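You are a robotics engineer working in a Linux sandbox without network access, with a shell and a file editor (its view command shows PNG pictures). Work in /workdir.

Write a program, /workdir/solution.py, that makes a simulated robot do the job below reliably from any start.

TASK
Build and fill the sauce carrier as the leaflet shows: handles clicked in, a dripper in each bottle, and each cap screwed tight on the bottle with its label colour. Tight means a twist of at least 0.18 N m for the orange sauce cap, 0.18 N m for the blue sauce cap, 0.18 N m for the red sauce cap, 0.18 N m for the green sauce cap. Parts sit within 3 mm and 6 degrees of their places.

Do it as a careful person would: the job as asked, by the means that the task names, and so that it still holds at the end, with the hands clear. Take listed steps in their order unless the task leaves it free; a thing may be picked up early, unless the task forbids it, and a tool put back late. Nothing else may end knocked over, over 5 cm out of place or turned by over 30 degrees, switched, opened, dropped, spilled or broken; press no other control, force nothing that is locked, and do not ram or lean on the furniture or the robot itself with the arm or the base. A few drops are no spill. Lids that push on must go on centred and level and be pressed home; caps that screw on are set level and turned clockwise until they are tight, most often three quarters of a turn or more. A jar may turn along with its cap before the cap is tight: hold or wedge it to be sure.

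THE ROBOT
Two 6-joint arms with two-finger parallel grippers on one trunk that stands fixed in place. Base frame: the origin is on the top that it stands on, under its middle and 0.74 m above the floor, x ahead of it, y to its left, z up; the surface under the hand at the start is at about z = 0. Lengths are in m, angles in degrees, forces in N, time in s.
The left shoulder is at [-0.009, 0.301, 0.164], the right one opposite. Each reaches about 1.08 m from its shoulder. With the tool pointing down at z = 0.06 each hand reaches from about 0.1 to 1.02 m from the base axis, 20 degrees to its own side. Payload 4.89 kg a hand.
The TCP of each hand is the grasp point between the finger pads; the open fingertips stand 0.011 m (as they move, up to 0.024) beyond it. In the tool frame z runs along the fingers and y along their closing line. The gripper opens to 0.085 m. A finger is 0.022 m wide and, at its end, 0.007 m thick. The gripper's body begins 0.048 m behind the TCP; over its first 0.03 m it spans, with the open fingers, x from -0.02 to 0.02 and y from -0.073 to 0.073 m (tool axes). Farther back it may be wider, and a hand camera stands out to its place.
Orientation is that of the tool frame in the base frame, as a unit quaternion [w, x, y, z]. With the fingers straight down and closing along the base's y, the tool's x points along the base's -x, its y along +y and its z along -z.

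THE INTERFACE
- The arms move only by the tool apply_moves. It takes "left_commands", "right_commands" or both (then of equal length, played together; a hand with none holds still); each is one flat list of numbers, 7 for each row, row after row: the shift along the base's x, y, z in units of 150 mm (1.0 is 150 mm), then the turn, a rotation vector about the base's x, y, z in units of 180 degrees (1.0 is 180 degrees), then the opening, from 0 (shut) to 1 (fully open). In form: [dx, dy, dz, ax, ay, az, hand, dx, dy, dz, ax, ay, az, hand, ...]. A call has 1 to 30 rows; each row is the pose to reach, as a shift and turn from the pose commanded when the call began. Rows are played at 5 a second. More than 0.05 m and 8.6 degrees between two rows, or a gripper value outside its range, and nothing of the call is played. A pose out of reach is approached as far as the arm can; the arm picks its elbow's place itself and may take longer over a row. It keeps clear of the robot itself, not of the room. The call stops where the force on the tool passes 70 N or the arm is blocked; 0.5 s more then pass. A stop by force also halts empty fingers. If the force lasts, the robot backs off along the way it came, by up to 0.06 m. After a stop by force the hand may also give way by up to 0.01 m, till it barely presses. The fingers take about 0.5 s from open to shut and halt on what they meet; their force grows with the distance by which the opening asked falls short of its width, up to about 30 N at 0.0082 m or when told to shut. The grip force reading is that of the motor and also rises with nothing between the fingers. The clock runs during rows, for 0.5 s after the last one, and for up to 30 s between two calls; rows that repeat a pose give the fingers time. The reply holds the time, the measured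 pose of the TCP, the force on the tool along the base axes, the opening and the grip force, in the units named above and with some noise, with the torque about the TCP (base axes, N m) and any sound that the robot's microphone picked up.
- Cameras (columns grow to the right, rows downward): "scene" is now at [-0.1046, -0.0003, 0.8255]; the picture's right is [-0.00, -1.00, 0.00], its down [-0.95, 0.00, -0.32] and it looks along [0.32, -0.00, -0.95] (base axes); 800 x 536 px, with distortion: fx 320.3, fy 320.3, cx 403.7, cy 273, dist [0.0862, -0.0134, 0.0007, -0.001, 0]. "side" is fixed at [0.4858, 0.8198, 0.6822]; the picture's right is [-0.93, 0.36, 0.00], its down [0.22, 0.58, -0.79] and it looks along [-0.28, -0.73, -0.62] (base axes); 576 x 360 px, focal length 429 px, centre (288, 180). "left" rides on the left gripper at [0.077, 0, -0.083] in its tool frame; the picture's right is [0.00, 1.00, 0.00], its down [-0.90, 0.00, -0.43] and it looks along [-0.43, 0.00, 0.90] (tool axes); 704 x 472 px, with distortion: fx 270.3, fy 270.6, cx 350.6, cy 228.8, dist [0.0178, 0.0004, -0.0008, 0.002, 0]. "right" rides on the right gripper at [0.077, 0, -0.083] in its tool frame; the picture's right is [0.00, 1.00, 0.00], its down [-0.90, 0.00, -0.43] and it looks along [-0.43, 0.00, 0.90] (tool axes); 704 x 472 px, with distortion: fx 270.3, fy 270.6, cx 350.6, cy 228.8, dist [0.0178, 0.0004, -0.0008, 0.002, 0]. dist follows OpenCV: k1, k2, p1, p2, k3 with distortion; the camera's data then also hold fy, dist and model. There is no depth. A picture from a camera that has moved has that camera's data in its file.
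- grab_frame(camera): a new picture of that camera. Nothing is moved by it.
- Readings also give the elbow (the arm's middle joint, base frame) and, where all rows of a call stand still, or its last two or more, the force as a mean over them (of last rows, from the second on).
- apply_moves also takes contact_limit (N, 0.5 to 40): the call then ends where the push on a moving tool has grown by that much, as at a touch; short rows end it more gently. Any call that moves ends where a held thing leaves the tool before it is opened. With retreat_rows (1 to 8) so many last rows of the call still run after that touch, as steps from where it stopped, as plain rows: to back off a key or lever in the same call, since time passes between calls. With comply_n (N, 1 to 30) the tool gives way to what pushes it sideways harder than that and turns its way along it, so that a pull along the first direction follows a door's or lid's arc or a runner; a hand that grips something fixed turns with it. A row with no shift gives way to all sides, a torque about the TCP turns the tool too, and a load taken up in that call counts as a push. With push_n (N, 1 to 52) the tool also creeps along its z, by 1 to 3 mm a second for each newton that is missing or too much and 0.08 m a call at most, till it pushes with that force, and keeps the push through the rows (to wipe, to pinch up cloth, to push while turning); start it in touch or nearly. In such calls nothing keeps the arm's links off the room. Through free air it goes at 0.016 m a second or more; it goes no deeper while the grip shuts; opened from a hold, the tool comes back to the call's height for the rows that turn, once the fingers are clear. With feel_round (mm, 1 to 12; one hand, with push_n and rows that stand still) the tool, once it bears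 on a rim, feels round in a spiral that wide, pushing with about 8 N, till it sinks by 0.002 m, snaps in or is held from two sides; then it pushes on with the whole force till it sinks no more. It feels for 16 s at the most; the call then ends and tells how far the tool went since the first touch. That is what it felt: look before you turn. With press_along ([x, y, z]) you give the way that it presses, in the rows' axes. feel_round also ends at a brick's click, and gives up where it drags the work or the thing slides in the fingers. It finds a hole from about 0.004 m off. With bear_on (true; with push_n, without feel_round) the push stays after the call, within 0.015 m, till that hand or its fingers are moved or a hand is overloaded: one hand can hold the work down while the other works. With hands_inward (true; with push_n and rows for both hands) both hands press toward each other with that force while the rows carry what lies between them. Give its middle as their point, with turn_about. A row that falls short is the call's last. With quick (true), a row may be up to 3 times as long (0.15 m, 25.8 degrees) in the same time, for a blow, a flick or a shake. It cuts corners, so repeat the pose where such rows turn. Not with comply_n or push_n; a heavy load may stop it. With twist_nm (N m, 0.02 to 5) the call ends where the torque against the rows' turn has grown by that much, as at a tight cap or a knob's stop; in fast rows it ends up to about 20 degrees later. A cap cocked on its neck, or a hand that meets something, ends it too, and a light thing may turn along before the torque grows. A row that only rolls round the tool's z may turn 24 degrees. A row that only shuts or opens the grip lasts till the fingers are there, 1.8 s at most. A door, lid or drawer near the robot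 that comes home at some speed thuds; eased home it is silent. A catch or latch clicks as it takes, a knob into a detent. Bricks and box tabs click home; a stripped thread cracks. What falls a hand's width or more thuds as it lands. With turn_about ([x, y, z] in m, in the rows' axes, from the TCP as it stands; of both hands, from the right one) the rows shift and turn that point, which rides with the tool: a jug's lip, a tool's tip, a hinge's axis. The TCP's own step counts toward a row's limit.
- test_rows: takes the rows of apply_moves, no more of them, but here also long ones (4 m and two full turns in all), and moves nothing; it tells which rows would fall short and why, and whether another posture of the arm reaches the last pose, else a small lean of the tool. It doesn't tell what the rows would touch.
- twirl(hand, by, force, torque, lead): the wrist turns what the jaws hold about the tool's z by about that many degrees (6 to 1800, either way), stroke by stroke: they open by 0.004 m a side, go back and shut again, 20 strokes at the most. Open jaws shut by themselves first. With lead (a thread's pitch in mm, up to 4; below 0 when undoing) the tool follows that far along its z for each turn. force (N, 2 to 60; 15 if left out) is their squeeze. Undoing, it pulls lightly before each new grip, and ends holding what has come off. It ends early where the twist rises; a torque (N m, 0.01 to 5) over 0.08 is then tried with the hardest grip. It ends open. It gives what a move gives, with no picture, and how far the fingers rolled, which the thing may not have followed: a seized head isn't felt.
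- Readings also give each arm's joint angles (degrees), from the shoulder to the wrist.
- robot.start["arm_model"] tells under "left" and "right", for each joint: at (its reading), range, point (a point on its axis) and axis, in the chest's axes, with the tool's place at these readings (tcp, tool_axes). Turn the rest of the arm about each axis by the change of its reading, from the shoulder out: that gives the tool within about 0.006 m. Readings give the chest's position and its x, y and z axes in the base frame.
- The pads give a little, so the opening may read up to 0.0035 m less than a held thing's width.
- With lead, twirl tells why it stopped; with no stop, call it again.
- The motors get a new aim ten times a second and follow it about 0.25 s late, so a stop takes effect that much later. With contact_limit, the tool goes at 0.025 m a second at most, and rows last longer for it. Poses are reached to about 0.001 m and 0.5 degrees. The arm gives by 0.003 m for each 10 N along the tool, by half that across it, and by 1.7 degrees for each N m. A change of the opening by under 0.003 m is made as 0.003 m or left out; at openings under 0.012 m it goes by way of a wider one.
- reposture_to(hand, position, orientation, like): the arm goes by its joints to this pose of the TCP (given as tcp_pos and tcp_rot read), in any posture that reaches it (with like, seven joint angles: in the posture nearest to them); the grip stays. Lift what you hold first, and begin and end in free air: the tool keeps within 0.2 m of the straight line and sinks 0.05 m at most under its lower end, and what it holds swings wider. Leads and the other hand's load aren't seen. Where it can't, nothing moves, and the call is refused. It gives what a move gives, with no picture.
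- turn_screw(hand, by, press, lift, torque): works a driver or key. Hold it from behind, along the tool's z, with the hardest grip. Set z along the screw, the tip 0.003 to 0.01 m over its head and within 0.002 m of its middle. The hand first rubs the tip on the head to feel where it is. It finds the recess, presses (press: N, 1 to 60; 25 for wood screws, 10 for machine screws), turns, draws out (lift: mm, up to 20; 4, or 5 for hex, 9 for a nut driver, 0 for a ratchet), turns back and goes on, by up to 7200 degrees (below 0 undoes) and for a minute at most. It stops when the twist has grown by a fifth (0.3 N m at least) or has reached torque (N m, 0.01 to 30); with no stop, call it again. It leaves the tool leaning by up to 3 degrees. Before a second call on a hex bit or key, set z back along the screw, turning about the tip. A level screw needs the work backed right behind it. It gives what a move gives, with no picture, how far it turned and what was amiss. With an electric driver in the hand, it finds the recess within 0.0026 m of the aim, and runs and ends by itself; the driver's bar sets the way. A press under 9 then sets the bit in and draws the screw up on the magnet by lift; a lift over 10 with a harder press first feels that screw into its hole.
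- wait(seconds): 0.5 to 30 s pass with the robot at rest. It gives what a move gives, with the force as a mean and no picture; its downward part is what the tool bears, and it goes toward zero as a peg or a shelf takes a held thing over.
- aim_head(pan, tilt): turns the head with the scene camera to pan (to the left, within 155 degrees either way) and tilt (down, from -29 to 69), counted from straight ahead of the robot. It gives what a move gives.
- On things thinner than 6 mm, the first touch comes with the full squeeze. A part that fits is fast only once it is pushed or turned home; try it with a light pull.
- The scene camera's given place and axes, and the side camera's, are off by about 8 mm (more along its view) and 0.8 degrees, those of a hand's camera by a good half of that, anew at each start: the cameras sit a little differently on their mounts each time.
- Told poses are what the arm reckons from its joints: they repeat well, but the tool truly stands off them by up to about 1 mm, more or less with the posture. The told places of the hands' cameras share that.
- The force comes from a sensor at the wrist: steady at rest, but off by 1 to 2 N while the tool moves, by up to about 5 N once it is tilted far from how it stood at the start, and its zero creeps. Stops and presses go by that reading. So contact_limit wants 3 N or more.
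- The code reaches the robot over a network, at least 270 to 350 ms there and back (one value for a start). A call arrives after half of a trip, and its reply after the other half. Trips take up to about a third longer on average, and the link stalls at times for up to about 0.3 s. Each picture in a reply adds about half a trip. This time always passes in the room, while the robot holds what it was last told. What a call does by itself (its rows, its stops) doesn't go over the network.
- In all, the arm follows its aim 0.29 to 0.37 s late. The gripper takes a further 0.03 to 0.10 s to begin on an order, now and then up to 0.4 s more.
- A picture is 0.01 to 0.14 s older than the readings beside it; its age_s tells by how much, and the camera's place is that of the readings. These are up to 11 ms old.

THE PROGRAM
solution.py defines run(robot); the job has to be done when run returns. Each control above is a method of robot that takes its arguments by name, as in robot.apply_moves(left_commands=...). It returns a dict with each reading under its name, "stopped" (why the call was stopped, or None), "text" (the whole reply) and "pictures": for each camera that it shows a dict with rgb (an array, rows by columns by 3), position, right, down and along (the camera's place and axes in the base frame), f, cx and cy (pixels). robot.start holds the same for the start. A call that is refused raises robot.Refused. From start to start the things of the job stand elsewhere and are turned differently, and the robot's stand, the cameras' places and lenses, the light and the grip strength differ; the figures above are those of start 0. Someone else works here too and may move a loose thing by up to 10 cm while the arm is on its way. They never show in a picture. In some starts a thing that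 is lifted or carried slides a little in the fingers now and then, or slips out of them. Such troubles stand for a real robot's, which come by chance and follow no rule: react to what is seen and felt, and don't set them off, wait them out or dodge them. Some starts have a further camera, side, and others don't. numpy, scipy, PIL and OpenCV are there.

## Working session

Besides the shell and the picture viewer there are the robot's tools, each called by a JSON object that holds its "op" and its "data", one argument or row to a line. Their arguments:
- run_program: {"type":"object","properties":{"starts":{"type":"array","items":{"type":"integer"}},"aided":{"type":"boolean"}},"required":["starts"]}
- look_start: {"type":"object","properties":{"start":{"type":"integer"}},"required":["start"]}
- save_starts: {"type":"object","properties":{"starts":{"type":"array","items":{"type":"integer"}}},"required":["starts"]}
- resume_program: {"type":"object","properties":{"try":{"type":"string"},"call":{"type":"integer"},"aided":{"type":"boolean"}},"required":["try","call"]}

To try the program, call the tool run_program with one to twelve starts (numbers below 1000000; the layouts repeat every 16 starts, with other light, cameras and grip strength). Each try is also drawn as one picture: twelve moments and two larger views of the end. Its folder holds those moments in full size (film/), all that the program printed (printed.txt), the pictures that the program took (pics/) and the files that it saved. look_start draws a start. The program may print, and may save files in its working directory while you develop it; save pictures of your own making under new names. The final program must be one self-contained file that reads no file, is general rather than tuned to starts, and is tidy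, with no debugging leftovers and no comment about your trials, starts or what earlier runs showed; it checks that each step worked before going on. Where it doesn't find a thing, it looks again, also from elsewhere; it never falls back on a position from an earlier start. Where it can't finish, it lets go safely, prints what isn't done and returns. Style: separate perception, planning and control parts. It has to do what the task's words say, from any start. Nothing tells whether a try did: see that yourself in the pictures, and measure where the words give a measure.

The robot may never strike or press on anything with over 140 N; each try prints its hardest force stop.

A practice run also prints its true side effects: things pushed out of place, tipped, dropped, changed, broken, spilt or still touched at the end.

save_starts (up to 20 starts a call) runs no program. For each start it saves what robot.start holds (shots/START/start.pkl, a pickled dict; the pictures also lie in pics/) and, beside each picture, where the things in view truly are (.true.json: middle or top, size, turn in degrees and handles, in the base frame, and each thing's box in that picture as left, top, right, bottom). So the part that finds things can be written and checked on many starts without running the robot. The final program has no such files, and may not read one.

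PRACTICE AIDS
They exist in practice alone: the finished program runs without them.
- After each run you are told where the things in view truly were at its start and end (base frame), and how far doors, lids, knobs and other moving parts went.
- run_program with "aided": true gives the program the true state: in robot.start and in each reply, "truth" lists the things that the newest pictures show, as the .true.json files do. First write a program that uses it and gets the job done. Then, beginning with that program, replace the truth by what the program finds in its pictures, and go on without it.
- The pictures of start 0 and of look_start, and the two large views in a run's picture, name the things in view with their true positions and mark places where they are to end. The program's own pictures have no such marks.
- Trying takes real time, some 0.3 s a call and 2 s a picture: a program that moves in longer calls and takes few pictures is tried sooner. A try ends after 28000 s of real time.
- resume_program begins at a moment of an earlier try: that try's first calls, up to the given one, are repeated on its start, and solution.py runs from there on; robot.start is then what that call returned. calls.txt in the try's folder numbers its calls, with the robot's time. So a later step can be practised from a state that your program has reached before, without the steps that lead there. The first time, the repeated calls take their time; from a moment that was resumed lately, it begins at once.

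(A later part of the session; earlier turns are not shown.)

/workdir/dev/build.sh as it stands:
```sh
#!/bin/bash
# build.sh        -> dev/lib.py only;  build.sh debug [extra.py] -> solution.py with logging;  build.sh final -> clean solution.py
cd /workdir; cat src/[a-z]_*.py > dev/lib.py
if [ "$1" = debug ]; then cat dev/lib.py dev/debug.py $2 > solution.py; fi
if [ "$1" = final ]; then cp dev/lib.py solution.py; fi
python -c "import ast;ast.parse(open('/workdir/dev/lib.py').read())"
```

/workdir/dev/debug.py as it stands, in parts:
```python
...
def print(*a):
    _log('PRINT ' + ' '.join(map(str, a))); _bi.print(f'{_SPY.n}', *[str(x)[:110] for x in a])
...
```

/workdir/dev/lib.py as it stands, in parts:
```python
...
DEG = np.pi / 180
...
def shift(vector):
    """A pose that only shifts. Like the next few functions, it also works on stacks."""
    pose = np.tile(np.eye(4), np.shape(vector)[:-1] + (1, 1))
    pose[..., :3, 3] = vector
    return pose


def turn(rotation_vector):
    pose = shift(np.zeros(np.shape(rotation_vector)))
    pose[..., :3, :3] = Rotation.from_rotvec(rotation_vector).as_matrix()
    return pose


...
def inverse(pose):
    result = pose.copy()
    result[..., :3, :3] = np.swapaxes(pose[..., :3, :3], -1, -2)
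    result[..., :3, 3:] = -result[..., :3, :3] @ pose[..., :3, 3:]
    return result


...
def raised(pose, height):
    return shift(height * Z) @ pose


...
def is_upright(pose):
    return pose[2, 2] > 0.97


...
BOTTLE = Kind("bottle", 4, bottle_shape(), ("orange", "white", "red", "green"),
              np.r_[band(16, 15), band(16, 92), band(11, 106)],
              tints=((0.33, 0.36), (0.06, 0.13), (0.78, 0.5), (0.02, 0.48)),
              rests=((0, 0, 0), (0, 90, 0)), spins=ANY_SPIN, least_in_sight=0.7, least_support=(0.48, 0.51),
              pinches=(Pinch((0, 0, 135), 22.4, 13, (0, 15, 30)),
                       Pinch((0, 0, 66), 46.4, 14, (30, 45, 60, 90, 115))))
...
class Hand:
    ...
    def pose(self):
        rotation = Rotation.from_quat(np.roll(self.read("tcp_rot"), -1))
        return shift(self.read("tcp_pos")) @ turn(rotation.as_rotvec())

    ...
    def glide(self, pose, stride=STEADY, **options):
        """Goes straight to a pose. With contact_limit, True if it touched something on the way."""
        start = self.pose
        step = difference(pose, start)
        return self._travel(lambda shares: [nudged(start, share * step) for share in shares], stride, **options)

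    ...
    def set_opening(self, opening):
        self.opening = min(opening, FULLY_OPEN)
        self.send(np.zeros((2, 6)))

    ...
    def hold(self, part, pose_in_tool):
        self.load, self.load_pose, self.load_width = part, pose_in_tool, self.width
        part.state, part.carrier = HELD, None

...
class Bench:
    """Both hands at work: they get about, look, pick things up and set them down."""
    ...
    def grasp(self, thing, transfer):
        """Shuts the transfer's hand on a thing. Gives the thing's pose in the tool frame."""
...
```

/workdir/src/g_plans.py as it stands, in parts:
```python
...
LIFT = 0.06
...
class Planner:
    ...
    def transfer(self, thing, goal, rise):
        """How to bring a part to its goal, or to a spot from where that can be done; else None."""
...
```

```bash
cd /workdir; sed -n '1,/    def measure(self, view, thing)/p' src/e_finding.py; sed -n '/nearby = poses\[length/,$p' src/e_finding.py
```

```text
# ======================================================================================
# Perception: finding things and keeping track of them
# ======================================================================================

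CLOSE_SUPPORT, RIDER_SUPPORT = 0.33, 0.29
QUICK_SEARCH, THOROUGH_SEARCH = 1.2e5, 2e6


@lru_cache(maxsize=None)
def sketch_of(shape, direction):
    """About eighty outline points and their tangents, as seen from this direction."""
    points, tangents = shape.outline(shape.middle + 0.35 * unit(np.array(direction, float)))
    chosen = np.unique(np.linspace(0, len(points) - 1, 80).astype(int))
    return points[chosen], tangents[chosen]


def colour_share(view, kind, colours, poses):
    pixels = view.project(apply(poses, kind.skin * MM))
    return view.share(view.picture.has_colour(colours, pixels), pixels)


def rough_scores(view, kind, colours, poses, coarseness):
    """How well colours and edges agree with a thing in each of the poses."""
    scores = colour_share(view, kind, colours, poses)
    scores[scores < 0.55] = 0
    eyes = apply(inverse(poses), [view.eye])[:, 0]
    directions = np.round(3 * unit(eyes - kind.shape.middle))
    for direction in np.unique(directions[scores > 0], axis=0):
        alike = np.all(directions == direction, axis=1) & (scores > 0)
        scores[alike] *= view.share(*view.picture.rough_support(
            *sketch_of(kind.shape, tuple(direction)), inverse(view.pose) @ poses[alike], coarseness))
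    return scores


def likely_poses(view, kind, colours, rest, area, floor_at, effort):
    """Searches an area (middle, radius), coarse to fine, for things in one resting pose.

    The best poses come first. None come if it would take more than `effort` trials.
    """
    radius = length(apply(rest, kind.shape.corners)[:, :2]).max()
    on_end = is_upright(rest)
    coarsest = int(np.clip(np.round(np.log2(radius / 0.02)), 1, 3))
    step = 2 * MM * 2 ** coarsest
    yaws = np.arange(0, 2 * np.pi / (len(kind.spins) if on_end else 1), step / radius)
    turns = not (kind.is_round and on_end)
    span = step * np.arange(-(area[1] // step), area[1] // step + 1)
    places = grid(span, span, [0]) + area[0] * [1, 1, 0]
    places = places[length(places - view.eye) < kind.sight]
    around = np.r_[0.2 * circle(4), 0.6 * circle(6)] * radius + apply(rest, kind.skin * MM)[:, 2].mean() * Z
    pixels = view.project(places[:, None] + around)
    places = places[view.share(view.picture.has_colour(colours, pixels), pixels) > 0]
    states = (places[:, None] + np.outer(yaws if turns else [0], Z)).reshape(-1, 3)
    for coarseness in range(coarsest, -1, -1):
        if not 0 < len(states) < effort:
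            return np.zeros((0, 4, 4))
        poses = standing(np.c_[states[:, :2], floor_at(states)], states[:, 2]) @ rest
        scores = np.concatenate([rough_scores(view, kind, colours, poses[first:first + 20000], coarseness)
                                 for first in range(0, len(poses), 20000)])
        kept = np.argsort(-scores)[:min(1000, np.sum(scores > 0.33 * kind.least_support[0]))]
        halves = np.array([-0.5, 0.5]) * MM * 2 ** coarseness
        states = (states[kept, None] + grid(halves, halves, halves / radius if turns else [0])).reshape(-1, 3)
    return poses[kept]


def distinct(poses, points, gap, count):
    """The first few poses that put the points at least `gap` from where the earlier ones do."""
    chosen = []
    while len(poses) and len(chosen) < count:
        chosen.append(poses[0])
        poses = poses[length(apply(poses, points) - apply(poses[0], points)).max(axis=1) > gap]
    return chosen


def right_way_round(view, kind, pose):
    """Whether the end that faces the camera has a dark hole just if it should. None if that can't be seen."""
    ends = apply(pose, [0 * Z, kind.shape.bounds.high * Z])
    nearer = np.argmin(length(ends - view.eye))
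    sight = view.eye - ends[nearer]
    if abs(unit(sight) @ pose[:3, 2]) < 0.3 or length(sight) > 0.85 * kind.sight:
        return None
    end_with_hole, rim = kind.hole
    across = unit(np.cross(pose[:3, 2], sight))
    middles = ends[nearer] + grid(*[np.linspace(-MM, MM, 5)] * 2) @ [across, np.cross(across, unit(sight))]
    left, middle, right = (sample(view.picture.rgb, view.project(middles + side * rim * MM * across)).mean(axis=1)
                           for side in (-1, 0, 1))
    return bool(np.any(middle < 0.86 * np.minimum(left, right)) == (nearer == end_with_hole))


def sighting(view, kind, pose, expected=False):
    """The thing that the view shows at about this pose, or None. Less will do where it is expected."""
    lying = not is_upright(pose)
    least_support = kind.least_support[lying] * (0.72 if expected else 1)
    yaw_sigma = 3 * DEG if lying or not kind.is_round else 0
    to_camera = inverse(view.pose)
    pose = nudged(pose, fit_edges([(view, kind.shape)], lambda step: [to_camera @ nudged(pose, step)],
                                  [5 * MM, 5 * MM, 0, 0, 0, yaw_sigma], (2.5, 1.4, 0.8)))
    match = EdgeMatch(view, kind.shape, pose, 1)
    skin = apply(pose, kind.skin * MM)
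    skin = skin[view.shows(skin)]
    if (match.support < least_support or match.in_sight < kind.least_in_sight or len(skin) < 2
            or view.picture.has_colour(kind.colours, view.project(skin)).mean() < 0.5):
        return None
    if lying and kind.hole and right_way_round(view, kind, pose) not in ((True, None) if expected else (True,)):
        return None
    return Thing(kind, pose, (tint_of(view, skin),), match.support, match.weights.sum())


def best_sighting(view, kind, poses):
    seen = [sighting(view, kind, pose) for pose in poses]
    return max(filter(None, seen), key=lambda thing: thing.support, default=None)


def fit_together(views, things, motion, sigma, spreads_px):
    """Refines the level motion that lays the things, as one body, onto the edges in their views.

    Gives the support and the motion.
    """
    pivot = shift(things[0].middle)
    turns = not (things[0].kind.is_round and is_upright(things[0].pose))

    def moved(step):
        return nudged(pivot, step) @ inverse(pivot) @ motion

    pairs = [(view, thing.kind.shape) for view, thing in zip(views, things)]
    motion = moved(fit_edges(pairs, lambda step: inverse(views[0].pose) @ moved(step) @ [t.pose for t in things],
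                             sigma * np.array([1, 1, 0, 0, 0, 10 * turns]), spreads_px))
    return support_of([EdgeMatch(*pair, motion @ thing.pose, 1.2) for pair, thing in zip(pairs, things)]), motion


def pose_in_hand(view, kind, tool_pose, expected):
    """The held part's pose in the tool frame, as the hand's camera shows it.

    The part may have slid down or tilted between the pads, and a handle's round legs may have
    twisted there. Each of these has to show clearly.
    """
    shape = kind.shape if kind.shape.cones else kind.shape.crosswise
    to_camera, pads = inverse(view.pose) @ tool_pose, shift(0.018 * Z)
    sigmas = [0.25 * MM, 0.4 * MM, 0.4 * MM, 0, 1.5 * DEG, 2.5 * DEG * (kind is HANDLE)]

    def slipped(slip):
        return nudged(pads, slip) @ inverse(pads) @ expected

    def fitted(slide, tilt):
        slip = np.r_[-slide * tool_pose[2, :3], tilt * Y]
        step = fit_edges([(view, shape)], lambda step: [to_camera @ slipped(slip + step)], sigmas,
                         (3, 2, 1.2) if kind is HANDLE else (2, 1.2))
        support = EdgeMatch(view, shape, tool_pose @ slipped(slip + step), 1).mean_support
        slip[4:] += step[4:] * [bool(tilt) or abs(step[4]) > 2.5 * DEG, abs(step[5]) > 0.8 * DEG]
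        return support - 0.14 * bool(slide) - 0.18 * bool(tilt), slip

    fits = [fitted(slide, 0) for slide in np.arange(0, 18, 1.5) * MM]
    fits += [fitted(0, sign * tilt) for tilt in np.arange(4, 21, 4) * DEG for sign in (1, -1)]
    return slipped(max(fits, key=lambda fit: fit[0])[1])


def stances(pose, carrier):
    """The poses that a thing may have about here: in a tray's socket it can lean to either side."""
    if carrier is None or carrier.kind not in TRAYS:
        return [pose]
    leans = turn(np.outer([0, SOCKET_LEAN, -SOCKET_LEAN], carrier.pose[:3, 1]))
    return shift(apply(pose, 7 * MM * Z)) @ leans @ standing(-7 * MM * Z, yaw_of(pose))


def face_plate_forward(view, base):
    """Turns the base's pose so that its brass plate is on its -y side. False if no plate shows."""
    plate = grid(np.linspace(-35, 35, 9), (-43, -40), [13]) * MM
    strips = [apply(base.pose, plate * [1, sign, 1]) for sign in (1, -1)]
    front, back = (np.median(sample(view.picture.rgb, view.project(strip))[:, 1]) for strip in strips)
    if back > front:
        base.pose = base.pose @ turn(np.pi * Z)
    return min(view.shows(strip).mean() for strip in strips) > 0.8 and max(front, back) > 1.2 * min(front, back)


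class Scene:
    """What is known of the things on the table. `phantoms` are sightings that a grasp belied."""

    def __init__(self):
        self.things, self.phantoms = [], []

    def all_of(self, *kinds):
        return [thing for thing in self.things if thing.kind in kinds]

    def sure_of(self, *kinds):
        return [thing for thing in self.all_of(*kinds) if not thing.doubted]

    def besides(self, *things):
        return [thing for thing in self.things if not thing.doubted and thing not in things]

    def riders_of(self, carrier):
        return [thing for thing in self.things if thing.carrier is carrier]

    def missing(self, *kinds):
        return [kind for kind in kinds if len(self.sure_of(kind)) < kind.count]

    def lacking(self, *kinds):
        """The missing kinds that hold up the work: where parts are all alike, one at hand will do."""
        return [kind for kind in self.missing(*kinds)
                if kind.tints or not any(thing.state == LOOSE for thing in self.sure_of(kind))]

    def floor_at(self, places):
        heights = np.zeros(len(places))
        for tray in self.all_of(*TRAYS):
            local = apply(inverse(tray.pose), places * [1, 1, 0] + TRAY_FLOOR * Z)
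            heights[tray.kind.shape.bounds.distance(local) < 0] = TRAY_FLOOR
        return heights

    def move(self, thing, pose):
        """Notes a thing's new pose. What it carries goes along with it."""
        for rider in self.riders_of(thing):
            self.move(rider, pose @ inverse(thing.pose) @ rider.pose)
        thing.pose = pose

    def sockets_for(self, kind):
        """The poses of the tray's sockets for this kind that hold nothing known."""
        poses = [tray.pose @ standing([x * MM, y * MM, TRAY_FLOOR], yaw * DEG)
                 for tray in self.all_of(kind.tray) for x, y, yaw in kind.sockets]
        return [pose for pose in poses if not any(map(Thing(kind, pose).overlaps, self.sure_of(kind)))]

    def haunts(self, *kinds):
        """The areas (middle, radius) where missing things of these kinds are most likely."""
        return ([(thing.middle * [1, 1, 0], 0.13) for thing in self.all_of(*kinds) if thing.doubted]
                + [(tray.middle, 0.16) for tray in self.all_of(*(kind.tray for kind in kinds))])

    def update(self, view, widen=0.0):
        """Checks the loose things that the view should show, and searches it for missing ones."""
        for kind in KINDS:
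            for thing in self.all_of(kind):
                if thing.state == LOOSE and not thing.carrier:
                    self.check(view, thing)
            self._tell_sauces_apart(kind)
            if self.missing(kind):
                self._seek(view, kind, widen)

    def check(self, view, thing):
        """Corrects the pose of a thing that stands free, or marks it as doubted."""
        view, kind = view.past(self.besides(thing)), thing.kind
        distance = length(thing.middle - view.eye)
        in_sight = EdgeMatch(view, kind.shape, thing.pose, 1).in_sight if distance < kind.sight else 0
        if in_sight < kind.least_in_sight:
            return
        sunk = (kind in PARTS) * (self.floor_at(thing.middle[None])[0] - thing.corners[:, 2].min())
        seen = sighting(view, kind, raised(thing.pose, sunk), expected=not thing.doubted)
        if seen is None:
            thing.doubted |= kind in PARTS and distance < 0.8 * kind.sight and in_sight > kind.least_in_sight + 0.15
            return
        if abs(sunk) > MM or seen.extent * seen.support > 0.85 * thing.extent * thing.support:
            self.move(thing, seen.pose)
            thing.extent, thing.support = seen.extent, seen.support
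        thing.tints += seen.tints
        thing.doubted = False

    def measure(self, view, thing):
                nearby = poses[length(apply(poses - spot, [kind.shape.middle])[:, 0]) <= 0.02]
                tries = distinct(nearby, kind.shape.bounds.corners, 4 * MM, 3)
                seen.append(best_sighting(clear_view, kind, tries))
            for thing in sorted(filter(None, seen), key=lambda thing: -thing.support):
                if kind is not BASE or face_plate_forward(clear_view, thing):
                    self._add(thing)

    def _add(self, new):
        rivals = self.besides() if new.kind in PARTS else self.sure_of(*FIXTURES)
        if (not self.missing(new.kind) or any(new.overlaps(thing) for thing in rivals if thing is not new.carrier)
                or sum(old.kind is new.kind and length(old.middle - new.middle) < 0.008 for old in self.phantoms) > 1):
            return
        alike = self.all_of(new.kind)
        stale = [thing for thing in alike if thing.doubted]
        if len(alike) == new.kind.count or any(new.overlaps(thing) for thing in stale):
            old = min(stale, key=lambda thing: length(thing.middle - new.middle))
            self.move(old, new.pose)
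            vars(old).update(vars(new))
        else:
            self.things.append(new)
        self._tell_sauces_apart(new.kind)

    def _tell_sauces_apart(self, kind):
        """Gives the loose things of a kind the sauces that are left, so that their tints agree best."""
        things = [thing for thing in self.sure_of(kind) if thing.state == LOOSE]
        taken = [thing.sauce for thing in self.sure_of(kind) if thing.state != LOOSE]
        if kind.tints and things:
            unlike = cdist([np.median(thing.tints, axis=0) for thing in things], kind.tints, "sqeuclidean")
            for row, column in zip(*linear_sum_assignment(unlike + 100 * np.isin(SAUCES, taken))):
                things[row].sauce = SAUCES[column]
```

```bash
cd /workdir && cat > dev/x_topple.py <<'E'

# ---- development only: topple one bottle at its first lift ----
_pick = Bench.pick_up; _rng = np.random.default_rng(); _TOP = [int(_rng.integers(3))]
def _pick2(self, part, transfer):
    if part.kind is BOTTLE and is_upright(part.pose):
        _TOP[0] -= 1
        if _TOP[0] == -1:
            hand, pose_in_tool = self.hands[transfer.side], self.grasp(part, transfer)
            p0 = hand.pose; hand.glide(raised(p0, 0.035))
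            a = _rng.uniform(0, 2 * np.pi); c = shift(part.pose[:3, 3] + 0.095 * Z)
            print('INJECT topple', part.sauce, 'toward', round(a / DEG - 90))
            hand.glide(c @ turn(25 * DEG * np.array([np.cos(a), np.sin(a), 0])) @ inverse(c) @ hand.pose)
            hand.set_opening(0.05); hand.set_opening(0.05); hand.glide(raised(p0, LIFT))
            self.origin = part.pose, part.carrier
            hand.hold(part, pose_in_tool); hand.set_opening(0)
    return _pick(self, part, transfer)
Bench.pick_up = _pick2
E
dev/build.sh debug dev/x_topple.py
```

```text
(no output)
```

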